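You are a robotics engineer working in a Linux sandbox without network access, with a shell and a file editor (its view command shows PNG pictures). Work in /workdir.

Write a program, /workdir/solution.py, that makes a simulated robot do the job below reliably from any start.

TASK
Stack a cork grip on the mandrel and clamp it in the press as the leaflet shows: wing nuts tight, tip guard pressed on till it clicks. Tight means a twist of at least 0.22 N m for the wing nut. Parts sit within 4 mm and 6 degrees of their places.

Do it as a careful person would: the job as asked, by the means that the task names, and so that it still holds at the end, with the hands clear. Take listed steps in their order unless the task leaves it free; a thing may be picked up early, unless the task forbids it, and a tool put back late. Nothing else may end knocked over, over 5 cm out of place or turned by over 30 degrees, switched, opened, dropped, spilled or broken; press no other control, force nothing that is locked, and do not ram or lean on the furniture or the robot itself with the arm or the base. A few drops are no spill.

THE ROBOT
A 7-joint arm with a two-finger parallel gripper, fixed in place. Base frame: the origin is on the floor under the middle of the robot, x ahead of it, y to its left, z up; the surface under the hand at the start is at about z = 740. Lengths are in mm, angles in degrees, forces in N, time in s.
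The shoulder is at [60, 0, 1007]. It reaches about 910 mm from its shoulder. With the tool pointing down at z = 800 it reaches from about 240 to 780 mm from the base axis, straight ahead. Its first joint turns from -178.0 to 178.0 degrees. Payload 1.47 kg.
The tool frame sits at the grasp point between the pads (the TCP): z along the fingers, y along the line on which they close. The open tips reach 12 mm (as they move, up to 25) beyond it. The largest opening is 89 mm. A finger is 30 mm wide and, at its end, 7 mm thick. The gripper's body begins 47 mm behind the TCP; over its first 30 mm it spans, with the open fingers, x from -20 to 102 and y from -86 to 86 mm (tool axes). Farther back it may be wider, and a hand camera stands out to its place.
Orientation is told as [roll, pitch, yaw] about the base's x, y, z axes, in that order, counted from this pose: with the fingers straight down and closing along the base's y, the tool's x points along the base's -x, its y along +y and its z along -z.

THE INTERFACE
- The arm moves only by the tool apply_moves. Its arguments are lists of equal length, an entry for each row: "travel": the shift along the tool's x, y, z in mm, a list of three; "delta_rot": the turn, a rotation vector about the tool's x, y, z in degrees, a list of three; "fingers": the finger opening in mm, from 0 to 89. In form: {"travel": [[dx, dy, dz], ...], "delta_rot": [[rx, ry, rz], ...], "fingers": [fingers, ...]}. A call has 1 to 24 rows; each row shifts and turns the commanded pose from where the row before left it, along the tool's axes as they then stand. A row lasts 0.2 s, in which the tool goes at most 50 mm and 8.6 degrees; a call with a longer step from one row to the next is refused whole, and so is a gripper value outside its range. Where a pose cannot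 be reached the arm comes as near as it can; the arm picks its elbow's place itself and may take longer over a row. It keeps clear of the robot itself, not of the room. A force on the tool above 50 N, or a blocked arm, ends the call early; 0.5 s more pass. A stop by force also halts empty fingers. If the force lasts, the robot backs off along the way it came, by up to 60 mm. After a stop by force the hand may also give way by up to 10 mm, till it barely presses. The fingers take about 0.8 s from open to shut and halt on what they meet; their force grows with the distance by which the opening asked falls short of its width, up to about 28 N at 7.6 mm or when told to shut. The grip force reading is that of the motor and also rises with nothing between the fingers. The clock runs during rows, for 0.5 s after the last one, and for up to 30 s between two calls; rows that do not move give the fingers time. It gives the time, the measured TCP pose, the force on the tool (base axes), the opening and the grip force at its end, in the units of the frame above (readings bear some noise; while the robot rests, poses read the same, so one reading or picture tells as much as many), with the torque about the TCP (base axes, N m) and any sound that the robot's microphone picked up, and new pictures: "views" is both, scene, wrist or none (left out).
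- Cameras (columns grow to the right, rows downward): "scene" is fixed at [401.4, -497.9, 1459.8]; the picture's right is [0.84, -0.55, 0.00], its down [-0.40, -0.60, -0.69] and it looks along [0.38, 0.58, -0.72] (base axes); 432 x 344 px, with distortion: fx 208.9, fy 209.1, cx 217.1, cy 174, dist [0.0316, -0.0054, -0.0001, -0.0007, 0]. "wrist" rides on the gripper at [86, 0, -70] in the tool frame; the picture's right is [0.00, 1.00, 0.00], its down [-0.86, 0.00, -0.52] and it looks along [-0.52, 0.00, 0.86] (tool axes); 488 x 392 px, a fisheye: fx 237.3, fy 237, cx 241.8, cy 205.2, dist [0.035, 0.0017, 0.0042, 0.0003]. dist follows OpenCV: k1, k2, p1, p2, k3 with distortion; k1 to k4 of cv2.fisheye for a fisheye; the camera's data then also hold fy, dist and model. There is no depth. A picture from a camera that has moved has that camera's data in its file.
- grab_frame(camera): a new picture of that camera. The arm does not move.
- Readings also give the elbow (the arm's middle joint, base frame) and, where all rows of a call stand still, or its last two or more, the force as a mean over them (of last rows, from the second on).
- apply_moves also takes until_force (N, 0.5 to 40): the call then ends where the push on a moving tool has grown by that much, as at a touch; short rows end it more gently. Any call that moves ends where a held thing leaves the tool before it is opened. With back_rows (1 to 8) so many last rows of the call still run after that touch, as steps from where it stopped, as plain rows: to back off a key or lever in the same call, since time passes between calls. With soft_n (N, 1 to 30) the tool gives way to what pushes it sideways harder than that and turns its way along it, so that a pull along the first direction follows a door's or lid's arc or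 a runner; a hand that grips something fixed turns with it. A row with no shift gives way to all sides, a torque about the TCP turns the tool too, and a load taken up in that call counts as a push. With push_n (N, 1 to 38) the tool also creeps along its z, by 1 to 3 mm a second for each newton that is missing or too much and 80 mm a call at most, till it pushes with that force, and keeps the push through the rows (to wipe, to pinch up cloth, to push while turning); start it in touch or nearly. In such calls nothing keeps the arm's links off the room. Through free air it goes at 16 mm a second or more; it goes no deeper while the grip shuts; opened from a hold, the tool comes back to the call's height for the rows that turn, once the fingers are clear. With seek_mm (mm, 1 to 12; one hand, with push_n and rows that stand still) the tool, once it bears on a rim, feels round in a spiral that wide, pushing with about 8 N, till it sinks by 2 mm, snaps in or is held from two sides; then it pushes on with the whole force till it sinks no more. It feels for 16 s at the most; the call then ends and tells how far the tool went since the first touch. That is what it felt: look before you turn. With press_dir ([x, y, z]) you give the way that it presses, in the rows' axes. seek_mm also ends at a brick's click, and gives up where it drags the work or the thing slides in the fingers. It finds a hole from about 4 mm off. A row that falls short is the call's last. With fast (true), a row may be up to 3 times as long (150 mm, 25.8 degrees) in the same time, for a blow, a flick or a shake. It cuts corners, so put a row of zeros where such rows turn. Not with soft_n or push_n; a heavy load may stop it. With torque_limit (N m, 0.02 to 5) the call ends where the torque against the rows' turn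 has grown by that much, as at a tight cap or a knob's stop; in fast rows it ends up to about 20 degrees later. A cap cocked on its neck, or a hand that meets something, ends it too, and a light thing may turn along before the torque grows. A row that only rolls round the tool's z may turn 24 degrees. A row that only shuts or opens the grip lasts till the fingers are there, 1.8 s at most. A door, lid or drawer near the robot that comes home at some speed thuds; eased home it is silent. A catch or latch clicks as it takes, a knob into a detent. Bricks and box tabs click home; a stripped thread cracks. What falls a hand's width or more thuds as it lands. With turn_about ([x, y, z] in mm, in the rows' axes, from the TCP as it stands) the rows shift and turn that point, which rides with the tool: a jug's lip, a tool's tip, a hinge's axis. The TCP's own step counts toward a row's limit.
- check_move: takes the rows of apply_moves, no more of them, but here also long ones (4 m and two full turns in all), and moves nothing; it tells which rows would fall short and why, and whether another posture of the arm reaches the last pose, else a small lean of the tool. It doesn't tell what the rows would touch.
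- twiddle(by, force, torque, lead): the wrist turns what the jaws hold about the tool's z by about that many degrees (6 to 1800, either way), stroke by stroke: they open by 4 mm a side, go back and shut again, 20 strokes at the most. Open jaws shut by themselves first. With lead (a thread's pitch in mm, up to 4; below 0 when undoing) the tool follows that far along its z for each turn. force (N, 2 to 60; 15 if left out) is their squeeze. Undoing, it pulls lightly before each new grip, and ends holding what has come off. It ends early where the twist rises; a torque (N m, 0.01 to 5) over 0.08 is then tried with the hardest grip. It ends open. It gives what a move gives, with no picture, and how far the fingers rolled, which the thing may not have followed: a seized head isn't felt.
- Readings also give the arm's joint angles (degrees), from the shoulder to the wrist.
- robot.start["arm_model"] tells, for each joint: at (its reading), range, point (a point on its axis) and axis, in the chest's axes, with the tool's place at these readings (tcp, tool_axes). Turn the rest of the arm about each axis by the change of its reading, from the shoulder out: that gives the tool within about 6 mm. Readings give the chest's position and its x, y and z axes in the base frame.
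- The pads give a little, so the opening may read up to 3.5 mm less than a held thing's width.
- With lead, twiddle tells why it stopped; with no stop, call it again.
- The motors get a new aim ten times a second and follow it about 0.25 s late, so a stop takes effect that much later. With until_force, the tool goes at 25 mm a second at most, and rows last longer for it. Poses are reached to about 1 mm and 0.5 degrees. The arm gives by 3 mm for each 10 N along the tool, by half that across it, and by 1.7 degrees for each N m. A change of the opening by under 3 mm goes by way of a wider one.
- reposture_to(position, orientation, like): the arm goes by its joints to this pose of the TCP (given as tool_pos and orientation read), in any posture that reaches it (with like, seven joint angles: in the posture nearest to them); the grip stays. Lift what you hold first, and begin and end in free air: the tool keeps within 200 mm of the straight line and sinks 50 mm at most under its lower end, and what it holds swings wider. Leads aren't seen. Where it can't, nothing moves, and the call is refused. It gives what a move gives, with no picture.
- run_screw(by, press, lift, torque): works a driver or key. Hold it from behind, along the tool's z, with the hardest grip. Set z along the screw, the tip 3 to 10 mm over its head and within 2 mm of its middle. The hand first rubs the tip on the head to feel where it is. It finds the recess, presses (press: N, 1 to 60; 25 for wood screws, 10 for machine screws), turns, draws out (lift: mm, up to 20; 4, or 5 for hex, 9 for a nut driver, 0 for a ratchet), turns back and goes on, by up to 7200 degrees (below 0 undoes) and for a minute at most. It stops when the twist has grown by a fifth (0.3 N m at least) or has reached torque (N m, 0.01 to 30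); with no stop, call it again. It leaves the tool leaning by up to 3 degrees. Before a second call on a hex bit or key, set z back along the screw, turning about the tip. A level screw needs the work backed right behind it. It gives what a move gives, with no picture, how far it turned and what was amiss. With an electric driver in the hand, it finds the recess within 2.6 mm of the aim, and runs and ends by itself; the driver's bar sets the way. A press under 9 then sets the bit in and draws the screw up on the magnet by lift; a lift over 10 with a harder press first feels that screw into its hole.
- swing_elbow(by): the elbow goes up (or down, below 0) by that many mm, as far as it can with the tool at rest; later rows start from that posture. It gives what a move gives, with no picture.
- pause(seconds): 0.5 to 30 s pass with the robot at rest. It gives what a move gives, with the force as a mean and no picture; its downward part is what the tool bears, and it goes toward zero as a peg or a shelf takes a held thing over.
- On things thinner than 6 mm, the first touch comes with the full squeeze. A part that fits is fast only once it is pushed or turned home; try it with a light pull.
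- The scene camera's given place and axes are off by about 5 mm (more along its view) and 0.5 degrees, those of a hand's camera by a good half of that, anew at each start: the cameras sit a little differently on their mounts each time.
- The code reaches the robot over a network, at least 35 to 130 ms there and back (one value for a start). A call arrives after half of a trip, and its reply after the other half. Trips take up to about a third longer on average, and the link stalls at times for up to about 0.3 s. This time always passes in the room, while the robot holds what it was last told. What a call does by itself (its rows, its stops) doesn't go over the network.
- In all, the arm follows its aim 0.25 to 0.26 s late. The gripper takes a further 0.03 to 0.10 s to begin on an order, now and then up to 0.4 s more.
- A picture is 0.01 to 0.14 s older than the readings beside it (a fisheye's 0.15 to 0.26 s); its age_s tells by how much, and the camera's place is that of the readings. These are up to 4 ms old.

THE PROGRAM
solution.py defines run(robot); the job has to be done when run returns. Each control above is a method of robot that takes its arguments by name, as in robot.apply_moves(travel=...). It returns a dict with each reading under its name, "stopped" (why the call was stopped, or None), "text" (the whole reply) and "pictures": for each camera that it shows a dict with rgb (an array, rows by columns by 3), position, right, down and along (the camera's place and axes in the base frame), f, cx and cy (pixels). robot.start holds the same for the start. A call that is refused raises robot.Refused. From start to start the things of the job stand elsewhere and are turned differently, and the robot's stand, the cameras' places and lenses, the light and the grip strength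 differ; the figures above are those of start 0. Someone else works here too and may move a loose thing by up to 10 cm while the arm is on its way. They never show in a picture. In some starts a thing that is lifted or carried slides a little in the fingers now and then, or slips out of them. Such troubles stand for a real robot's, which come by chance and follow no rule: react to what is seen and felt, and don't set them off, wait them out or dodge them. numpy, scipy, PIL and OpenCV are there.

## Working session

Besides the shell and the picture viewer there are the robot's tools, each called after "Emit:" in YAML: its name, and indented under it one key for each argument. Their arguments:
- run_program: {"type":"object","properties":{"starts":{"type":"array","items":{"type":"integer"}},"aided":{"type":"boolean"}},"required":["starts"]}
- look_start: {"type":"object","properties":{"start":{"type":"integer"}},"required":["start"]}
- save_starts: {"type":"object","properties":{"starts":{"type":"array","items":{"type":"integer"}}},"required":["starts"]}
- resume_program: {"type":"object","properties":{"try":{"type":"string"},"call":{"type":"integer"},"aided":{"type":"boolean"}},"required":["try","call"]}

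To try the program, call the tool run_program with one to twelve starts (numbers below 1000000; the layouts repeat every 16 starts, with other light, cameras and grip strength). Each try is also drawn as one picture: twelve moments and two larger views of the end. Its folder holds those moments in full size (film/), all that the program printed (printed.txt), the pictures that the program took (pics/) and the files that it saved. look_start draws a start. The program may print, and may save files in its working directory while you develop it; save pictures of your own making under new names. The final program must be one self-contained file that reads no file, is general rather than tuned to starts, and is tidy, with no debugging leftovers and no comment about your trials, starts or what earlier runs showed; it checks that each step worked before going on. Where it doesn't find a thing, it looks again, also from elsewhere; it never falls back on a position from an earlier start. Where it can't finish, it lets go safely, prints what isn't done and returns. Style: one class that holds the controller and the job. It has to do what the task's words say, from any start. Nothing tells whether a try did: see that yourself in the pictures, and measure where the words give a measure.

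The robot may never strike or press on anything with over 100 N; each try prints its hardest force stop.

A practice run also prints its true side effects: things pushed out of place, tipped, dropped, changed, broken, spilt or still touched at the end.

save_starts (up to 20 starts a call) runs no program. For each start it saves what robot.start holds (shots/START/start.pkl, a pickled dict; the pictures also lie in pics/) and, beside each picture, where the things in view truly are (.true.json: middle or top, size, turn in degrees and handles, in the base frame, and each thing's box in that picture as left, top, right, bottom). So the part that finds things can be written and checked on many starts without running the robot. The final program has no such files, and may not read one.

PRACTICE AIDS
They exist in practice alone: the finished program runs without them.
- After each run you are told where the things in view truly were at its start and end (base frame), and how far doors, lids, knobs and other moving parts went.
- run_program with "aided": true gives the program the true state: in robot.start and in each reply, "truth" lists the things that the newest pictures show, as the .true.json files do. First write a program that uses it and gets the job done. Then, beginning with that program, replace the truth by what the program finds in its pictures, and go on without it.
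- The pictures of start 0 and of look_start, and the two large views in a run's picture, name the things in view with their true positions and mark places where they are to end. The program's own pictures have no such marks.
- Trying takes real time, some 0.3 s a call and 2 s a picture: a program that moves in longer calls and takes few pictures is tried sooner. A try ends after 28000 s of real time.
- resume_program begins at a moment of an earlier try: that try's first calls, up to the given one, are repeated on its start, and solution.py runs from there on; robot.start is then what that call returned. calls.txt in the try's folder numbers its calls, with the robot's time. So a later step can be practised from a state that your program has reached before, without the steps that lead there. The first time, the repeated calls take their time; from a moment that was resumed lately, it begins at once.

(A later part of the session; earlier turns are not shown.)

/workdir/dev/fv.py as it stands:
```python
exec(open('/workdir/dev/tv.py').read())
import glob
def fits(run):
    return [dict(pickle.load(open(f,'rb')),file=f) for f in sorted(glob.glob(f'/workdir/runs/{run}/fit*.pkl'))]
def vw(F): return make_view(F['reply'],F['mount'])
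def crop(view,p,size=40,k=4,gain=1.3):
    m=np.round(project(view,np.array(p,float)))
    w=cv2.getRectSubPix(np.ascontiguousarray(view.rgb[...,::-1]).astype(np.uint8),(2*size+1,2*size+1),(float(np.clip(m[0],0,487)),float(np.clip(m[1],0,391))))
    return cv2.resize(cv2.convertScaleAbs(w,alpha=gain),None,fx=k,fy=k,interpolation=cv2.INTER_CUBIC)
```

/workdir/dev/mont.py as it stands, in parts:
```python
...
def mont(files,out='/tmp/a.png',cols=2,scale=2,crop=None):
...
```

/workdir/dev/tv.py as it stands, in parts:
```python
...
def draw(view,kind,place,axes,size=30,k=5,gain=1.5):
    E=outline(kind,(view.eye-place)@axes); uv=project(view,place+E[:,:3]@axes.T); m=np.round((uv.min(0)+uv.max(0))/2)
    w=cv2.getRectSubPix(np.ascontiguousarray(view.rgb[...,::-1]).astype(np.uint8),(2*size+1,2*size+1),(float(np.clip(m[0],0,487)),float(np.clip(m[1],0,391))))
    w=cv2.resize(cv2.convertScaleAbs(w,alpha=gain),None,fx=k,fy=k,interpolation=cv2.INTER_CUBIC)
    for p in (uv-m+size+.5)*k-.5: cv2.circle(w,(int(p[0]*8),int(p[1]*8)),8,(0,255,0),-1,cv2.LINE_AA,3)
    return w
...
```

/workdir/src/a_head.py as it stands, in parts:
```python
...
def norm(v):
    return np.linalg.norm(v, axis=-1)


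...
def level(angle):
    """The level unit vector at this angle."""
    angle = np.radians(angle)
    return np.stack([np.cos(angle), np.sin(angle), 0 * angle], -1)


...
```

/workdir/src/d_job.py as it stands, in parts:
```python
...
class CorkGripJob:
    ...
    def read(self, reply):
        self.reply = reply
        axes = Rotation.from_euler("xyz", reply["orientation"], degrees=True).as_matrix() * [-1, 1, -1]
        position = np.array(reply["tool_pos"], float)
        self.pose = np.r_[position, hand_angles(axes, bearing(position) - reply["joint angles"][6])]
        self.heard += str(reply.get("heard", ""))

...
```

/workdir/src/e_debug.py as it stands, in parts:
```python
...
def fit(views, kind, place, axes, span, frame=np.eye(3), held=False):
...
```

View /tmp/a.png

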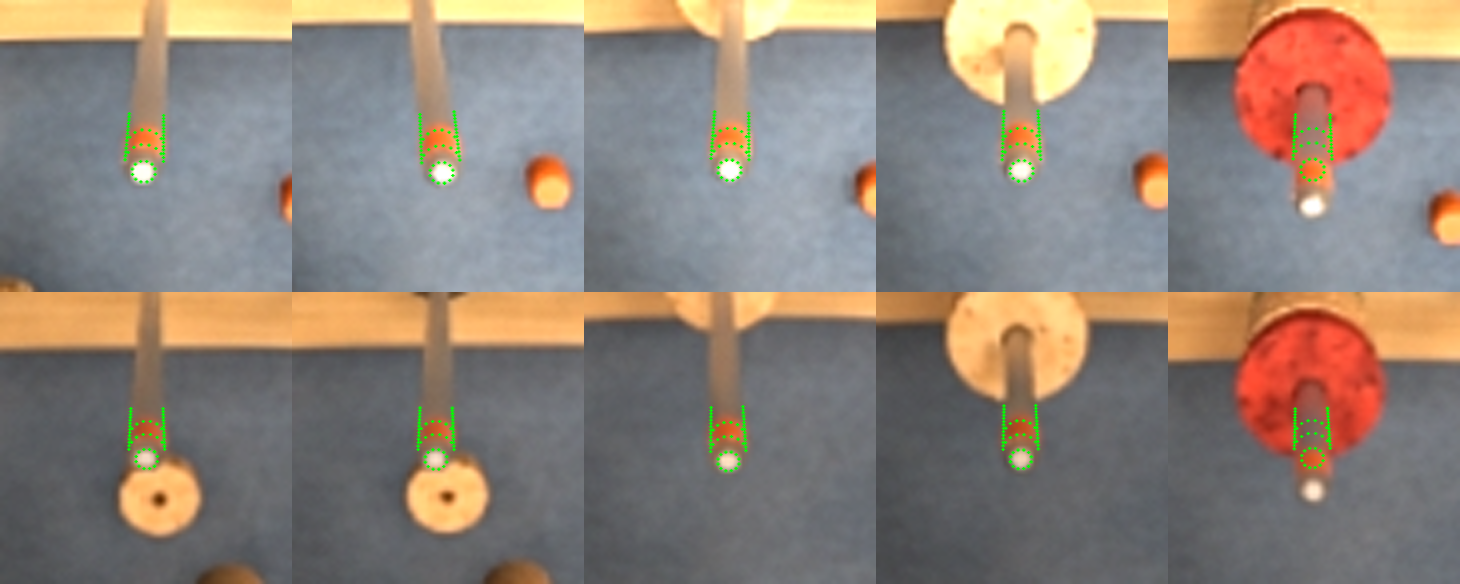

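```bash
cd /workdir; awk '$1>=455 && $1<=596' runs/026_start8/log.txt | cut -c1-250 | awk '{$1=$1};1' | sed 's/err \[[^]]*\]//' | head -70
```

```text
455.4 look_at_press 16 [ 580.7 30.5 1020.1 -0.5 -0. 0.2]  F [-0.5, 0.1, -0.1] Tz 0.02 gap 50.2
455.4 fit bar_sits bar [600.3 29.3 915.9] d [ 0.2 -0.7 -1.5] [ 0. 0. -0.] s 0.69 true ([600.0, 30.0, 924.0], [916.0, 931.0], 90.0, 0)
455.4 > attempt nut real 874
455.4 > take ('nut', array([455.7, 121.6, 766.6, 38.6, 0. , 0. ]), 16, 30, np.float64(3.8)) real 874
457.4 take 6 [ 456.1 122.4 1009.9 38.5 -0.1 0. ]  F [-1.5, -0.2, 0.4] Tz -0.01 gap 29.3
459.2 take 6 [456.2 122.5 837.1 38.5 -0.1 0.1]  F [0.5, 0.3, -0.1] Tz -0.02 gap 29.3
459.2 fit take nut [455.2 121. 740. ] d [-0.5 -0.6 0. ] [ 0. 0. -5.4] s 0.91 true ([455.0, 121.0, 750.0], [740.0, 760.0], -147.0, 0)
460.1 take 1 [455.2 122.4 795.3 33.3 0.1 0. ]  F [0.4, 0.7, 0.0] Tz 0.01 gap 29.3
462.0 take 6 [455.5 119.3 766.7 33.3 0.1 0. ]  F [0.4, 0.3, 0.2] Tz 0.01 gap 29.3
462.8 take 1 [454.9 120.1 766.9 33.3 0.1 0. ]  F [0.5, -0.9, -0.6] Tz 0.03 gap 29.3
464.3 take 1 [454.9 120. 766.8 33.3 0.1 0. ]  F [0.1, -0.1, -0.5] Tz 0.01 gap 16.0
466.1 take 6 [ 456.3 119.3 1007.8 33.3 0.1 0. ]  F [0.4, 0.4, -0.2] Tz 0.0 gap 16.0 foot [457. 119.7 981. ]
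467.8 add_nut 5 [ 597.7 92.8 1012.5 -0.2 -0.1 -0.1]  F [-0.6, -0.4, -0.2] Tz 0.03 gap 16.0 foot [598.4 92.8 985.7]
469.0 check_hold 3 [599.8 88.9 992.9 -0.6 0.2 0.2]  F [-0.6, 0.3, -0.9] Tz 0.01 gap 16.0 foot [600.7 89. 966.1]
469.0 fit check_hold nut [599.7 88.4 964.1] d [-0.9 0.6 2. ] [-0. 1.5 -0. ] s 0.84 true ([600.0, 89.0, 976.0], [966.0, 986.0], 179.0, 0)
469.9 add_nut 1 [599.5 88.6 974.7 -0.1 0.1 -0.1]  F [0.2, 0.2, -0.2] Tz -0.01 gap 16.0 foot [600.3 88.6 947.9]
472.7 add_nut 15 [600. 88.2 968.2 -0. -0.1 -0.1]  F [0.6, 1.0, 0.1] Tz 0.01 gap 16.0 foot [600.7 88.2 941.4] stopped in row 10: the force on the tool changed by as much as was ask
474.1 add_nut 4 [598.7 89. 972.2 -0. -0. -0.1]  F [-0.5, -0.4, 0.7] Tz -0.03 gap 16.0 foot [599.5 89. 945.4]
475.9 add_nut 12 [599.4 90.1 966.4 -0. -0. 0.1]  F [-0.3, 2.3, -3.3] Tz 0.03 gap 16.0 foot [600.2 90.1 939.6] stopped in row 6: the force on the tool changed by as much as was aske
477.2 release 1 [599.7 88.1 968. -0.1 -0. 0.1]  F [-0.4, 1.2, 0.6] Tz 0.0 gap 45.9
478.9 look_at_press 5 [ 580.2 27.1 1022.4 -0.5 0.3 -0.1]  F [-0.3, 0.2, -0.4] Tz -0.01 gap 45.9
478.9 fit nut_sits nut [601.1 88.8 940.5] d [ 0.9 -1.1 0.8] [ 0. 0. -4.7] s 0.75 true ([600.0, 90.0, 950.0], [940.0, 960.0], 174.0, 0)
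478.9 > attempt nut real 916
478.9 > take ('nut', array([ 445.3, -195.1, 766.6, 37.3, 0. , 0. ]), 16, 30, np.float64(6.4)) real 916
480.8 take 6 [ 446.1 -194.7 1011.2 37.2 0.1 -0. ]  F [0.7, 0.3, -0.7] Tz 0.01 gap 30.0
482.7 take 6 [ 442.4 -198.8 840. 37.1 -0.2 -0.1]  F [0.3, 0.0, 0.8] Tz 0.04 gap 30.0
482.7 fit take nut [ 445.8 -195.1 740. ] d [0.5 0. 0. ] [ 0. 0. -0.2] s 0.92 true ([445.0, -195.0, 750.0], [740.0, 760.0], -142.0, 0)
483.6 take 1 [ 445.9 -193.2 795.4 37.2 0.1 -0. ]  F [0.2, -0.3, 0.4] Tz 0.03 gap 30.0
485.4 take 6 [ 447.2 -194.5 764.9 37.2 0.2 -0.1]  F [0.1, 0.8, -0.4] Tz 0.03 gap 30.0
486.2 take 1 [ 446.2 -194.6 765.5 37.2 0.2 -0.1]  F [-0.8, -0.1, -0.4] Tz 0.0 gap 30.0
487.5 take 1 [ 446.4 -194.3 765.4 37.2 0.2 -0.1]  F [-0.5, -0.1, 0.2] Tz -0.01 gap 15.8
489.3 take 6 [ 446.3 -196.2 1009.4 37.2 -0.2 0. ]  F [-0.5, 0.1, -0.4] Tz 0.01 gap 15.8 foot [ 445.4 -196.9 984. ]
491.1 add_nut 6 [ 605.4 -29.7 1010.1 0.1 0.1 0.1]  F [0.1, 0.7, 0.2] Tz 0.0 gap 15.8 foot [604.4 -29.7 984.7]
492.4 check_hold 3 [600.9 -29.3 991.4 -0.4 0.5 0.1]  F [-1.0, 0.0, 0.0] Tz 0.03 gap 15.8 foot [600.1 -29.2 966. ]
492.4 fit check_hold nut [598.6 -29.8 963.8] d [-1.5 0.6 2.1] [ 0. 0.3 -0. ] s 0.86 true ([600.0, -29.0, 976.0], [966.0, 986.0], -180.0, 0)
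493.3 add_nut 1 [600.2 -29.5 971.9 -0.4 0.5 0.1]  F [0.7, -0.1, 0.0] Tz -0.02 gap 15.8 foot [599.4 -29.4 946.5]
495.8 add_nut 14 [597.9 -29. 966.8 -0.4 0.4 0.1]  F [-0.3, 0.4, 0.3] Tz -0.03 gap 15.8 foot [597. -28.9 941.4] stopped in row 9: the force on the tool changed by as much as was aske
497.2 add_nut 4 [597.9 -29. 970.5 -0.4 0.5 0.1]  F [0.6, 0.1, 0.6] Tz 0.01 gap 15.8 foot [597.1 -28.9 945.1]
499.6 add_nut 13 [598.7 -29.5 966.7 -0.4 0.1 -0.2]  F [0.2, 0.1, 0.6] Tz 0.06 gap 15.8 foot [597.7 -29.6 941.3] stopped in row 8: the force on the tool changed by as much as was aske
500.8 release 1 [598.7 -29.5 966.7 0.1 0.1 -0.2]  F [1.1, -0.2, -0.2] Tz 0.03 gap 46.0
502.4 look_at_press 5 [ 580.8 30.9 1019.8 0.1 -0. 0.1]  F [-0.4, -0.5, 0.0] Tz 0.02 gap 46.0
502.4 fit nut_sits nut [598.1 -28.8 937.9] d [-1.8 1.3 -1.8] [0. 0. 1.5] s 0.73 true ([596.0, -30.0, 951.0], [939.0, 963.0], -180.0, 6)
502.4 > attempt tightening real 958
502.4 > run_down namespace(place=array([600.2, 90. , 939.7]), yaw=np.float64(-5.016466464655753)) 933.8 real 958
504.1 grip_wings 4 [598.7 87.3 975.6 -4.5 -0.2 0.1]  F [0.4, 0.0, 0.2] Tz 0.02 gap 46.0
504.9 grip_wings 1 [600. 88.6 974.6 -5. -0.1 0.1]  F [0.1, -0.3, -0.3] Tz 0.01 gap 46.0
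506.3 grip_wings 1 [599.6 89.8 975.1 -5. -0.1 0.2]  F [0.2, 1.6, 0.1] Tz 0.02 gap 3.5
507.8 wind 4 [600. 90.4 974.6 -76.6 -0.1 0. ]  F [2.1, 2.8, -0.3] Tz 0.03 gap 3.5
509.1 grip_wings 1 [599.1 89.8 974.6 -76.2 -0.1 0. ]  F [0.7, -0.6, 0.2] Tz 0.02 gap 45.9
511.3 grip_wings 8 [599. 90.6 974.5 103.8 -0.1 -0.1]  F [-0.2, -0.2, 0.2] Tz 0.01 gap 45.9
512.2 grip_wings 1 [599.7 90.3 976. 103.5 -0.1 -0.2]  F [-0.4, 0.2, 0.5] Tz 0.04 gap 45.9
513.6 grip_wings 1 [599.9 90.8 975.3 103.5 -0.1 -0.1]  F [0.2, -0.2, -0.5] Tz 0.02 gap 3.0
515.9 wind 8 [599.9 89.8 974.7 -76.7 -0. 0. ]  F [-0.3, -2.4, 0.3] Tz 0.01 gap 3.0
517.1 grip_wings 1 [600.2 91.2 974.6 -76.2 -0. 0. ]  F [0.4, 0.1, 0.6] Tz 0.0 gap 46.0
519.4 grip_wings 8 [599.7 91.1 974.8 103.8 -0. 0.1]  F [-0.4, -0.4, 0.1] Tz -0.01 gap 46.0
520.2 grip_wings 1 [600.6 91. 973.7 103.5 -0. 0.1]  F [0.6, 0.4, 0.2] Tz 0.05 gap 46.0
521.7 grip_wings 1 [600. 90.8 973.6 103.5 0. 0.2]  F [-2.4, 0.1, -0.6] Tz -0.03 gap 3.3
523.9 wind 8 [600. 89.8 972.9 -76.8 -0. 0.1]  F [3.3, -1.7, 0.0] Tz 0.04 gap 3.3
525.2 grip_wings 1 [599.3 90.4 972.9 -76.3 -0. 0.1]  F [0.9, 0.0, 0.0] Tz -0.02 gap 46.0
527.4 grip_wings 8 [600.6 91.2 973.1 103.7 -0. -0.2]  F [0.1, -0.3, -0.4] Tz 0.02 gap 46.0
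528.3 grip_wings 1 [600.9 90.3 973.1 103. 0. -0.1]  F [1.6, 0.6, 0.8] Tz 0.04 gap 46.0
529.7 grip_wings 1 [599.9 90.2 973.3 103. -0. 0. ]  F [-2.6, -0.2, 0.3] Tz -0.01 gap 3.1
532.0 wind 8 [600. 90.2 972.6 -76.6 -0. 0.1]  F [-0.1, 0.7, 0.8] Tz 0.0 gap 3.1
533.2 grip_wings 1 [600. 90.2 972.6 -76.5 -0. 0.1]  F [0.1, 0.3, -1.0] Tz 0.0 gap 45.7
535.5 grip_wings 8 [600.5 91. 972.7 103.8 -0.1 -0.1]  F [0.9, 0.1, -0.2] Tz 0.02 gap 45.7
536.3 grip_wings 1 [600.4 90.5 972.8 103.6 -0. -0.2]  F [-0.5, -0.6, -0.4] Tz 0.0 gap 45.7
537.7 grip_wings 1 [600.3 89.7 972.7 103.2 0.3 0. ]  F [-0.9, -1.0, 0.1] Tz 0.03 gap 2.9
540.0 wind 8 [600. 90.9 972.1 -76.9 -0. -0.1]  F [-2.3, 1.9, 0.6] Tz 0.05 gap 2.9
541.2 grip_wings 1 [600.1 89.9 972.4 -76.4 -0. -0.1]  F [-0.3, -0.9, 0.7] Tz -0.01 gap 45.8
543.5 grip_wings 8 [599.9 88.9 972.6 103.4 -0.1 0. ]  F [0.0, 0.3, 0.7] Tz 0.0 gap 45.8
```

```bash
cd /workdir; awk '$1>=113 && $1<=201' runs/026_start8/log.txt | cut -c1-250 | awk '{$1=$1};1' | sed 's/err \[[^]]*\]//' | grep -E "fit|stopped|touch|<|met" | sed 's/^\([0-9.]*\) feel_in [0-9]* \[[^]]*\]/\1/' | cut -c1-170 | head -50
```

```text
113.6 fit ring_sits tip [601.2 30.2 955. ] d [1.2 0.2 0. ] [0. 0. 0.] s 0.71 true ([601.0, 30.0, 849.0], [743.0, 955.0], 89.0, 1)
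113.6 fit ring_sits black [599.8 30.5 762.3] d [-0.3 0.6 -2.7] [0. 0. 0.] s 0.71 true ([600.0, 30.0, 771.0], [765.0, 778.0], 41.0, 0)
118.4 fit take red [ 615.2 -367.6 740. ] d [-0.6 -0.8 0. ] [0. 0. 0.] s 0.93 true ([615.0, -367.0, 746.0], [740.0, 753.0], -162.0, 0)
129.0 fit check_hold red [598. 29.7 975.4] d [-2.8 0.6 2. ] [ 0. 2. -0.] s 0.91 true ([600.0, 30.0, 984.0], [978.0, 991.0], -132.0, 0)
132.7  F [-0.4, 0.1, 0.7] Tz 0.01 gap 31.1 foot [602.4 31.5 952.9] stopped in row 10: the force on the tool changed by as much as was ask
135.5  F [0.4, 0.0, 0.2] Tz -0.02 gap 31.1 foot [601.3 29.8 952.7] stopped in row 6: the force on the tool changed by as much as was aske
138.3  F [0.7, -0.7, 1.1] Tz -0.01 gap 31.1 foot [600.6 31.1 952.8] stopped in row 6: the force on the tool changed by as much as was aske
141.1  F [-0.1, -0.2, 0.8] Tz 0.01 gap 31.1 foot [602.7 29.2 952.9] stopped in row 6: the force on the tool changed by as much as was aske
144.0  F [0.1, -0.1, 0.4] Tz 0.0 gap 31.1 foot [600. 29.8 952.8] stopped in row 6: the force on the tool changed by as much as was aske
146.9  F [0.2, -0.1, 0.0] Tz -0.04 gap 31.1 foot [602.1 30.8 952.8] stopped in row 6: the force on the tool changed by as much as was aske
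149.6  F [0.5, 0.0, 0.8] Tz -0.01 gap 31.1 foot [600.5 29.1 952.8] stopped in row 5: the force on the tool changed by as much as was aske
150.5 < feel_in False
151.7 fit check_hold red [601.4 30.8 977.9] d [ 0.3 0.2 -0.4] [-0. 0.4 0. ] s 0.91 true ([604.0, 32.0, 986.0], [979.0, 993.0], -133.0, 2)
155.4  F [0.4, 1.3, 0.8] Tz 0.0 gap 31.1 foot [601.9 29.8 952.7] stopped in row 10: the force on the tool changed by as much as was ask
158.2  F [-0.3, 0.1, 0.9] Tz -0.01 gap 31.1 foot [600.5 30.8 952.8] stopped in row 6: the force on the tool changed by as much as was aske
161.1  F [-0.1, 0.1, 0.4] Tz -0.03 gap 31.1 foot [601.2 28.5 952.7] stopped in row 6: the force on the tool changed by as much as was aske
163.9  F [-0.2, -0.9, 0.2] Tz 0.03 gap 31.1 foot [602.2 31.6 953. ] stopped in row 6: the force on the tool changed by as much as was aske
166.6  F [-0.5, -0.2, 0.8] Tz 0.0 gap 31.1 foot [600.2 30. 952.5] stopped in row 5: the force on the tool changed by as much as was aske
169.6  F [-0.4, 0.3, 1.9] Tz 0.0 gap 31.1 foot [601.7 29.7 952.9] stopped in row 6: the force on the tool changed by as much as was aske
172.4  F [0.4, -0.2, 0.7] Tz -0.03 gap 31.1 foot [600.6 31. 952.8] stopped in row 6: the force on the tool changed by as much as was aske
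173.2 < feel_in False
174.5 fit check_hold red [601. 29. 976.5] d [-0.1 0.2 -0. ] [ 0. -0.2 -0. ] s 0.92 true ([604.0, 30.0, 985.0], [978.0, 992.0], -132.0, 2)
178.0  F [0.6, 0.1, 0.5] Tz -0.01 gap 31.1 foot [601.5 32.7 952.5] stopped in row 10: the force on the tool changed by as much as was ask
180.7  F [-0.2, -0.5, 1.6] Tz 0.01 gap 31.1 foot [602.3 29. 952.7] stopped in row 5: the force on the tool changed by as much as was aske
183.5  F [0.7, -0.3, 0.2] Tz 0.02 gap 31.1 foot [600.9 29.9 952.9] stopped in row 6: the force on the tool changed by as much as was aske
186.4  F [0.4, -0.2, 0.4] Tz -0.02 gap 31.1 foot [601.6 29.3 952.9] stopped in row 6: the force on the tool changed by as much as was aske
189.1  F [-0.1, -0.8, 0.0] Tz -0.01 gap 31.1 foot [601.9 32.3 952.9] stopped in row 5: the force on the tool changed by as much as was aske
192.0  F [-0.1, 0.1, 0.0] Tz 0.01 gap 31.1 foot [602.2 30.7 952.7] stopped in row 6: the force on the tool changed by as much as was aske
195.5 < feel_in True
200.5 fit ring_sits tip [599.4 29.6 955. ] d [-0.7 -0.3 0. ] [0. 0. 0.] s 0.71 true ([600.0, 30.0, 849.0], [743.0, 955.0], 89.0, 0)
200.5 fit ring_sits red [601.8 29.8 781.1] d [ 1.7 -0.1 3.4] [0. 0. 0.] s 0.75 true ([600.0, 30.0, 784.0], [778.0, 790.0], -149.0, 0)
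```

```bash
cd /workdir; cat > /tmp/t.py <<'EOF'
exec(open('/workdir/dev/fv.py').read())
I=[]
for r,ks in (('026_start8',('red','long','black','nut','bar','mandrel')),('026_start12',('red','green','plain','nut','bar','mandrel'))):
  L=[F for F in fits(r) if F['who']=='check_hold']
  for k in ks:
    F=[F for F in L if F['kind']==k][0]
    v=vw(F); I.append(draw(v,k,F['place'],F['axes'],size=55,k=3,gain=1.3)); print(k,F['reply']['orientation'])
mont(I,cols=4,scale=1)
EOF
python3 /tmp/t.py; awk '$1>=276 && $1<=295' runs/026_start1/log.txt | cut -c1-250 | awk '{$1=$1};1' | sed 's/err \[[^]]*\]//' | cut -c1-170
```

```text
red [-0.2, -0.2, 179.5]
long [0.0, 0.1, 179.9]
black [0.0, 0.1, 179.8]
nut [-0.2, 0.2, 179.4]
bar [0.3, -0.1, 89.6]
mandrel [0.1, 20.1, -164.8]
red [-0.1, 6.0, -179.8]
green [0.1, 0.0, -179.9]
plain [-0.2, 0.0, -179.8]
nut [0.0, 0.2, -180.0]
bar [0.2, -0.2, 90.2]
mandrel [0.0, 19.7, -168.9]
276.9 take 4 [ 743.8 -79.1 1010.4 13.9 5.8 -0.3]  F [0.2, 0.0, 0.2] Tz 0.01 gap 45.4
278.7 take 6 [772. -83.3 837.7 13.8 6. -0.1]  F [0.7, -0.7, -0.5] Tz -0.01 gap 45.4
278.7 fit take red [771.2 -82.2 740. ] d [-0.3 -0.8 0. ] [0. 0. 0.] s 1.04 true ([771.0, -81.0, 746.0], [740.0, 753.0], 28.0, 0)
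280.3 take 1 [769.2 -83.1 796.8 13.8 6. -0.1]  F [0.6, 0.0, 0.1] Tz -0.02 gap 45.4
282.8 take 6 [767.1 -83.7 767.2 13.8 6. -0.1]  F [0.4, 0.1, -0.4] Tz 0.02 gap 45.4
283.6 take 1 [767.9 -82.9 767.4 14.3 6. -0.1]  F [-1.4, -0.3, -0.6] Tz 0.0 gap 45.4
284.5 take 1 [767.9 -82.9 767.4 14.3 6. -0.1]  F [0.1, 0.2, -0.1] Tz -0.02 gap 30.8
287.0 take 6 [ 744.9 -83.2 1009.5 14.2 6.1 0.3]  F [0.7, 0.0, 0.1] Tz 0.02 gap 30.8 foot [748.2 -82.2 982.1]
289.2 thread_on_tip 4 [ 596.8 -18.9 1008.8 -0.3 6. 0. ]  F [-0.3, 0.5, 0.7] Tz 0.0 gap 30.8 foot [600.2 -18.9 981.4]
290.3 check_hold 3 [ 596.1 -19.6 1004.9 -0.3 5.9 -0. ]  F [-0.1, 0.5, -0.7] Tz 0.01 gap 30.8 foot [599.4 -19.6 977.5]
290.3 fit check_hold red [597.5 -20.2 980.3] d [-1.6 0.6 -3. ] [ 0. -1.9 0. ] s 0.98 true ([599.0, -19.0, 988.0], [982.0, 995.0], 14.0, 0)
290.3 > feel_in [599.7 -20.1 955. ] -0.09993974557562524 8 real 450
291.1 feel_in 1 [598.3 -18.2 986.8 0.2 7.7 -0.1]  F [0.1, 0.3, -0.6] Tz 0.03 gap 30.8 foot [600.5 -18.8 962.3]
294.3 feel_in 13 [598. -18.5 969.7 0.2 7.7 -0.1]  F [-0.4, 0.2, 0.0] Tz -0.01 gap 30.4 foot [600.2 -19.1 945.2]
294.3 < feel_in True
```

View /tmp/a.png

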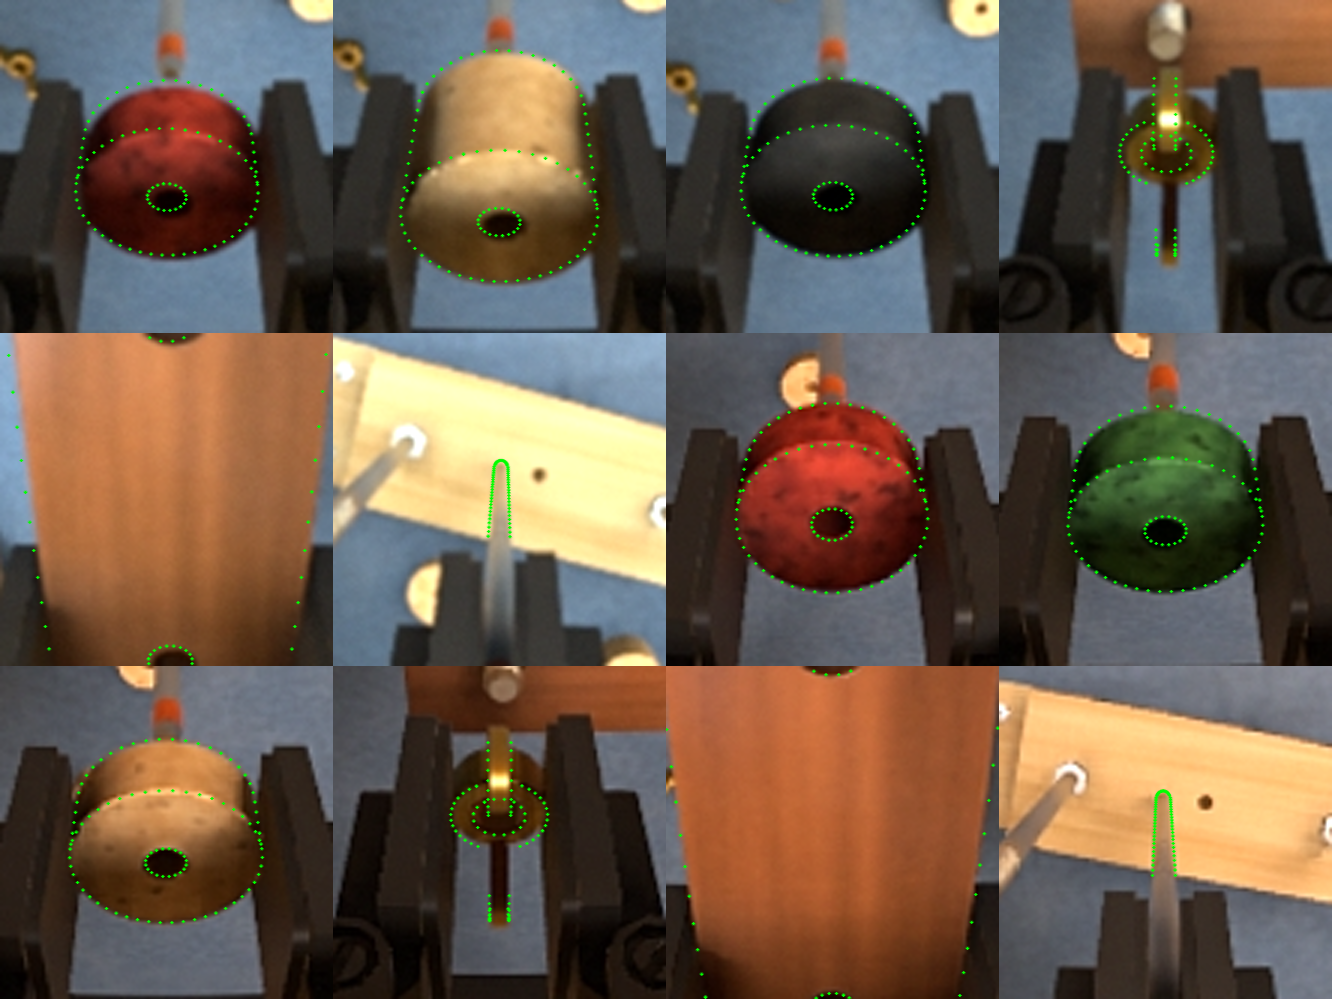

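```bash
cd /workdir; cat > /tmp/t.py <<'EOF'
exec(open('/workdir/dev/fv.py').read())
import re
for r in ('026_start0','026_start1','026_start8','026_start12'):
  print(r)
  seen=set()
  for F in fits(r):
    if F['who']!='check_hold' or F['placed'] in seen or F['kind']=='mandrel': continue
    seen.add(F['placed']); v=vw(F)
    p,a,s=fit([v],F['kind'],F['place'],F['axes'],[4,.8,0,0,0,0],v.tool,held=True)
    print('%6s'%F['kind'],'x-only',((p-F['place'])@v.tool)[:2],'%.2f'%s,' free',(F['out'][0]-F['place'])@v.tool,'%.2f'%F['out'][2],'truez %.1f'%(F['true'][1][0]-F['place'][2]))
EOF
python3 /tmp/t.py; for s in 0 1 8 12; do grep "feel_in .*stopped" runs/026_start$s/log.txt | head -22| sed 's/.*foot \[\([^]]*\)\].*/\1/' | awk '{printf "%s ",$3}'; echo; done
```

```text
026_start0
 black x-only [-0.09  0.61] 0.77  free [-2.53  0.55  2.34] 0.80 truez 0.1
   red x-only [0.19 0.55] 0.87  free [-2.68  0.54  2.73] 0.91 truez 0.0
 plain x-only [-0.23  0.39] 0.79  free [-0.53  0.36  0.46] 0.80 truez -0.1
 plain x-only [0.26 0.4 ] 0.79  free [-0.57  0.56  1.02] 0.82 truez -0.3
  long x-only [-1.    0.54] 0.81  free [-1.89  0.52  0.61] 0.81 truez 0.5
 green x-only [-0.13  0.44] 0.80  free [-2.32  0.55  2.16] 0.81 truez 0.4
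  long x-only [0.29 0.47] 0.80  free [-0.46  0.52  0.65] 0.80 truez 0.0
 plain x-only [-1.99  0.45] 0.81  free [-0.86  0.43 -0.98] 0.81 truez 2.1
   red x-only [0.45 0.48] 0.88  free [-2.28  0.47  2.73] 0.92 truez -0.6
 black x-only [0.03 0.55] 0.76  free [-2.52  0.53  2.44] 0.78 truez -0.2
   bar x-only [-0.16  0.57] 0.88  free [-0.84  0.58  0.62] 0.89 truez -0.4
   nut x-only [1.44 0.55] 0.84  free [-4.18  0.6   5.68] 0.86 truez -0.3
   nut x-only [1.16 0.3 ] 0.84  free [-9.53  0.59  8.97] 0.90 truez -0.5
026_start1
 black x-only [-0.18  0.54] 0.83  free [-1.54  0.6   1.03] 0.86 truez 0.0
   red x-only [-0.57  0.68] 0.95  free [-1.65  0.57  1.38] 1.00 truez 0.4
 plain x-only [-0.18  0.62] 0.85  free [-1.17  0.6   0.45] 0.86 truez -0.1
 plain x-only [0.02 0.53] 0.83  free [-1.19  0.57  0.97] 0.85 truez -0.6
  long x-only [-0.28  0.47] 0.85  free [-0.21  0.46 -0.31] 0.86 truez 0.1
 green x-only [-0.59  0.53] 0.83  free [-1.28  0.53  0.33] 0.85 truez 0.4
  long x-only [-0.4   0.59] 0.76  free [ 0.76  0.56 -1.46] 0.79 truez 0.2
 plain x-only [-0.79  0.77] 0.86  free [-2.24  0.6   1.1 ] 0.87 truez -0.4
   red x-only [-4.51  0.72] 0.82  free [-1.62  0.59 -3.03] 0.98 truez 4.5
 black x-only [-0.1   0.59] 0.82  free [0.1  0.59 0.14] 0.85 truez -0.2
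026_start8
 black x-only [-0.13  0.79] 0.77  free [-1.82  0.6   1.73] 0.78 truez -0.4
   red x-only [-0.85  0.86] 0.87  free [-2.82  0.6   2.04] 0.91 truez 0.6
 plain x-only [-0.59  0.8 ] 0.76  free [-2.13  0.58  1.24] 0.78 truez 0.2
 plain x-only [0.18 0.68] 0.72  free [-0.01  0.6  -0.25] 0.73 truez 0.2
  long x-only [-0.38  0.64] 0.74  free [-0.93  0.59  0.55] 0.74 truez -0.5
 green x-only [-0.16  0.76] 0.78  free [-1.66  0.6   1.44] 0.80 truez 0.2
  long x-only [-0.18  0.77] 0.75  free [-0.85  0.6   0.57] 0.75 truez -0.5
 plain x-only [-1.44  0.82] 0.75  free [-1.58  0.6   0.47] 0.76 truez 1.2
   red x-only [-0.36  0.74] 0.87  free [-1.58  0.6   1.41] 0.90 truez -0.4
 black x-only [-0.81  0.79] 0.76  free [-2.82  0.6   1.9 ] 0.78 truez -0.5
   bar x-only [-0.6   0.73] 0.81  free [-0.22  0.6  -0.49] 0.81 truez -0.7
   nut x-only [0.66 0.78] 0.84  free [-0.94  0.6   1.95] 0.84 truez -0.1
   nut x-only [0.4  0.68] 0.85  free [-1.51  0.6   2.13] 0.86 truez 0.0
026_start12
 black x-only [ 0.01 -0.03] 0.84  free [-1.89 -0.04  1.67] 0.87 truez -0.5
   red x-only [ 0.61 -0.12] 0.96  free [-1.38 -0.1   1.71] 1.00 truez -0.1
 plain x-only [ 0.14 -0.16] 0.87  free [-1.36 -0.24  1.15] 0.88 truez 0.1
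 plain x-only [ 0.39 -0.06] 0.87  free [-1.2  -0.2   1.55] 0.88 truez -0.3
  long x-only [ 0.13 -0.02] 0.85  free [-0.07 -0.02  0.06] 0.85 truez 0.2
 green x-only [-0.43 -0.25] 0.86  free [-1.58 -0.26  1.09] 0.87 truez -0.8
  long x-only [-1.11 -0.2 ] 0.70  free [-0.01 -0.17 -0.55] 0.72 truez -0.7
 plain x-only [-0.21 -0.24] 0.87  free [-1.81 -0.35  1.4 ] 0.88 truez 0.1
   red x-only [-0.43 -0.18] 0.97  free [-1.02 -0.2   0.15] 0.99 truez 0.3
 black x-only [-0.8  -0.05] 0.82  free [-2.61 -0.06  1.54] 0.85 truez 0.1
   bar x-only [-0.01 -0.15] 0.92  free [-0.25 -0.15  0.51] 0.94 truez -0.1
   nut x-only [ 1.6  -0.11] 0.89  free [-9.02  0.05  9.58] 0.94 truez 0.2
   nut x-only [ 1.35 -0.05] 0.89  free [-8.5   0.01  9.46] 0.95 truez -0.1
952.6 952.1 952.4 952.4 952.1 952.2 952.5 954.7 952.5 952.7 952.5 952.9 952.7 952.7 952.3 952.4 952.3 952.4 952.1 952. 951.6 951.6 
765.1 955.1 954.9 954.9 955. 955.3 955.1 954.9 955. 954.9 954.9 954.9 954.9 954.9 954.7 954.9 955. 954.8 955. 954.7 954.9 954.9 
952.9 952.7 952.8 952.9 952.8 952.8 952.8 952.7 952.8 952.7 953. 952.5 952.9 952.8 952.5 952.7 952.9 952.9 952.9 952.7 954.8 954.9 
764.8 955.1 953.3 953.1 
```

```bash
cd /workdir; grep -n -E " 4(5[45]|7[0-9])\.[0-9]" runs/026_start8/calls.txt | cut -c1-160; head -3 runs/026_start8/calls.txt | cut -c1-200
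cat > solution.py <<'EOF'
import numpy as np
def run(robot):
    def mv(rows, f=0, **k):
        r = robot.apply_moves(travel=[x[:3] for x in rows], delta_rot=[x[3:] for x in rows], fingers=[f]*len(rows), views="none", **k)
        print(r['t'], r['tool_pos'], r['orientation'], r['force'], r['torque'], r['finger_gap'], r['stopped'], r.get('heard'))
        return r
    r = robot.start; print(r['t'], r['tool_pos'], r['force'], r['finger_gap'])
    mv([[0,0,0,0,0,0]]*2)
    mv([[0,0,-1,0,0,0]]*4, until_force=4)
    mv([[0,0,0,0,0,0]]*2)
    mv([[0,0,-1,0,0,0]]*4, until_force=4)
    mv([[0,0,0,0,0,0]]*2)
    mv([[0,0,-1,0,0,0]]*6, until_force=8)
    mv([[0,0,0,0,0,0]]*2)
    mv([[0,0,1,0,0,0]]*10, until_force=4)
    mv([[0,0,0.3,0,0,15]]*6, torque_limit=0.2)
    mv([[0,0,-1,0,0,0]]*6, until_force=5)
    mv([[0,0,0,0,0,0]]*2)
EOF
```

```text
251:251 455.4 s apply_moves
262:262 472.7 s apply_moves
263:263 474.1 s apply_moves
264:264 475.9 s apply_moves
265:265 477.2 s apply_moves
266:266 478.9 s apply_moves
1 3.6 s reposture_to
2 4.8 s apply_moves
3 6.1 s apply_moves
```

Emit:
resume_program:
  try: "026_start8"
  call: 264

```text
start 8: the program ran to its end; ended at 492 s after 11 calls; force stops 0; side effects: grip nut is still touched; picture: runs/027_start8/film.png
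truly, at the start (base frame, mm): steel mandrel middle [731.0, 198.0, 851.0], turned 90.0 degrees; black cork ring middle [562.0, 269.0, 746.0], turned 78.0 degrees; red cork ring middle [615.0, -367.0, 746.0], turned -162.0 degrees; plain cork ring middle [628.0, 293.0, 746.0], turned -74.0 degrees; plain cork ring middle [528.0, 59.0, 746.0], turned 166.0 degrees; long cork ring middle [512.0, -42.0, 753.0], turned -8.0 degrees; green cork ring middle [594.0, -245.0, 746.0], turned -55.0 degrees; long cork ring middle [650.0, 180.0, 753.0], turned 2.0 degrees; plain cork ring middle [764.0, 309.0, 746.0], turned -79.0 degrees; red cork ring middle [654.0, -243.0, 746.0], turned 149.0 degrees; black cork ring middle [540.0, 176.0, 746.0], turned -147.0 degrees; press bar middle [527.0, -301.0, 747.0], turned 92.0 degrees; wing nut middle [861.0, 36.0, 750.0], turned -154.0 degrees; wing nut middle [445.0, -195.0, 750.0], turned -142.0 degrees; tip guard middle [665.0, -331.0, 749.0], turned 94.0 degrees
truly, at the end (base frame, mm): steel mandrel middle [600.0, 30.0, 849.0], turned 89.0 degrees; long cork ring middle [601.0, 30.0, 866.0], turned 13.0 degrees; long cork ring middle [600.0, 30.0, 828.0], turned -27.0 degrees; press bar middle [600.0, 30.0, 924.0], turned 90.0 degrees; wing nut middle [601.0, 88.0, 960.0], turned 69.0 degrees; wing nut middle [445.0, -195.0, 750.0], turned -142.0 degrees
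475.9 [599.4, 90.1, 966.5] [0.9, 1.7, -3.8] 16.1
477.0 [599.3, 89.9, 967.5] [-0.1, 0.0, -180.0] [-0.4, 3.0, -0.1] [0.04, -0.01, 0.03] 15.1 None None
478.4 [600.5, 88.3, 972.4] [-0.1, 0.0, 179.9] [0.0, 0.9, -0.7] [0.01, -0.01, -0.03] 15.1 None None
479.5 [600.4, 88.3, 972.1] [-0.1, 0.0, 179.9] [-0.5, 0.1, -0.1] [-0.01, -0.02, 0.0] 15.1 None None
480.9 [599.6, 87.5, 977.5] [-0.1, 0.0, 179.9] [0.5, -0.7, -0.4] [-0.01, -0.03, 0.0] 15.1 None None
482.0 [599.7, 87.4, 977.1] [-0.1, 0.0, 179.9] [0.2, 0.1, 0.3] [0.0, 0.0, 0.0] 15.1 None None
483.8 [599.9, 87.6, 982.6] [-0.1, 0.0, 179.9] [0.4, 0.3, 0.3] [0.0, -0.04, 0.0] 15.1 None None
484.9 [599.7, 87.6, 983.0] [-0.1, 0.0, 179.9] [-0.1, 0.2, -0.1] [-0.01, 0.0, -0.01] 15.1 None None
487.5 [598.8, 88.5, 973.4] [-0.1, 0.0, 179.9] [0.6, 0.1, 0.7] [0.0, -0.01, 0.02] 15.1 None None
489.4 [599.9, 87.3, 971.0] [-0.1, -0.1, 89.8] [0.5, -0.2, -0.7] [0.0, 0.01, 0.0] 15.1 None None
491.2 [600.6, 88.2, 977.2] [-0.1, -0.1, 90.0] [-1.8, 0.3, 0.1] [-0.01, 0.05, 0.01] 14.8 None None
492.3 [600.5, 88.3, 977.1] [-0.1, -0.1, 90.0] [-0.9, 0.4, 0.3] [0.04, -0.01, 0.0] 14.8 None None
```

```bash
cd /workdir; cat > /tmp/t.py <<'EOF'
exec(open('/workdir/dev/fv.py').read())
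for r in ('026_start0','026_start1','026_start8','026_start12'):
  print(r); seen=set(); out=[]
  for F in fits(r):
    if F['who']=='take' and F['placed'] not in seen:
      seen.add(F['placed']); v=vw(F); k=F['kind']; sp=dict(nut=15,bar=3).get(k,0)
      nul=[fit([v],k,F['out'][0]+d*level(a),F['out'][1],[4,4,0,0,0,sp])[2] for d,a in ((8,0),(8,90),(16,200),(40,60))]
      big=fit([v],k,F['out'][0]+[7,-6,0],F['axes'],[12,12,0,0,0,sp])
      out.append('%s %.2f null %s big %.1f'%(k,F['out'][2],' '.join('%.2f'%x for x in nul),norm(big[0]-F['out'][0])))
  print(' | '.join(out))
EOF
python3 /tmp/t.py
```

```text
026_start0
black 0.83 null 0.53 0.49 0.36 0.25 big 0.0 | red 0.97 null 0.65 0.56 0.43 0.22 big 0.0 | plain 0.85 null 0.54 0.49 0.39 0.23 big 0.1 | plain 0.84 null 0.50 0.53 0.37 0.24 big 0.1 | long 0.80 null 0.48 0.46 0.41 0.24 big 0.0 | green 0.81 null 0.50 0.48 0.39 0.23 big 0.0 | long 0.83 null 0.48 0.48 0.43 0.25 big 0.0 | plain 0.83 null 0.54 0.48 0.38 0.24 big 0.1 | red 0.98 null 0.67 0.56 0.42 0.22 big 0.0 | black 0.82 null 0.53 0.48 0.36 0.25 big 0.0 | bar 0.92 null 0.66 0.55 0.54 0.28 big 0.0 | nut 0.96 null 0.81 0.86 0.54 0.34 big 0.0 | nut 0.92 null 0.79 0.66 0.52 0.20 big 0.0
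026_start1
black 0.82 null 0.51 0.45 0.35 0.23 big 0.0 | red 0.99 null 0.62 0.57 0.44 0.23 big 0.0 | plain 0.87 null 0.52 0.49 0.39 0.23 big 0.0 | plain 0.84 null 0.50 0.48 0.37 0.22 big 0.1 | long 0.82 null 0.46 0.46 0.38 0.25 big 0.1 | green 0.81 null 0.53 0.45 0.36 0.20 big 0.0 | long 0.84 null 0.54 0.51 0.36 0.24 big 0.0 | plain 0.79 null 0.48 0.47 0.36 0.22 big 0.0 | red 1.04 null 0.68 0.57 0.47 0.23 big 0.0 | black 0.81 null 0.49 0.44 0.40 0.23 big 0.1
026_start8
nut 0.93 null 0.74 0.67 0.60 0.21 big 0.3 | black 0.77 null 0.48 0.44 0.34 0.23 big 0.0 | red 0.93 null 0.61 0.54 0.40 0.28 big 0.0 | plain 0.78 null 0.51 0.48 0.37 0.23 big 0.1 | plain 0.78 null 0.54 0.50 0.36 0.22 big 0.1 | long 0.77 null 0.45 0.44 0.42 0.25 big 0.1 | green 0.73 null 0.47 0.43 0.34 0.20 big 0.1 | long 0.74 null 0.44 0.45 0.33 0.23 big 0.1 | plain 0.83 null 0.53 0.51 0.37 0.29 big 0.0 | red 0.92 null 0.61 0.52 0.40 0.22 big 0.1 | black 0.74 null 0.46 0.42 0.33 0.22 big 0.0 | bar 0.89 null 0.54 0.63 0.36 0.29 big 0.0 | nut 0.91 null 0.78 0.76 0.51 0.22 big 0.1 | nut 0.92 null 0.78 0.73 0.51 0.21 big 0.1
026_start12
black 0.87 null 0.52 0.48 0.37 0.23 big 0.0 | red 1.00 null 0.66 0.53 0.43 0.20 big 0.0 | plain 0.91 null 0.53 0.48 0.38 0.21 big 0.0 | plain 0.90 null 0.51 0.45 0.38 0.20 big 0.0 | long 0.94 null 0.47 0.49 0.48 0.26 big 0.0 | green 0.81 null 0.50 0.44 0.36 0.21 big 0.1 | long 0.89 null 0.52 0.50 0.39 0.23 big 0.2 | plain 0.86 null 0.50 0.49 0.37 0.25 big 0.0 | red 1.01 null 0.71 0.57 0.42 0.21 big 0.0 | black 0.89 null 0.53 0.49 0.37 0.24 big 0.0 | bar 0.95 null 0.57 0.66 0.39 0.28 big 0.0 | nut 1.04 null 0.89 0.80 0.57 0.37 big 0.0 | nut 0.98 null 0.87 0.76 0.50 0.20 big 0.0
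```

```bash
cd /workdir; cat > /tmp/t.py <<'EOF'
exec(open('/workdir/dev/fv.py').read())
I=[]
for r in ('026_start0','026_start8','026_start12'):
  L=[F for F in fits(r) if F['who']=='check_hold' and F['kind']=='nut']
  F=L[0]; v=vw(F); y={'026_start0':.5,'026_start8':.75,'026_start12':-.1}[r]
  I.append(draw(v,'nut',F['place']+y*v.tool[:,1],F['axes'],size=38,k=6,gain=2.2))
  F=[F for F in fits(r) if F['who']=='take' and F['kind']=='nut'][-1]; v=vw(F)
  I.append(draw(v,'nut',F['out'][0],F['out'][1],size=28,k=8,gain=1.5))
mont(I[::2]+I[1::2],cols=3,scale=1)
EOF
python3 /tmp/t.py
```

```text
(no output)
```

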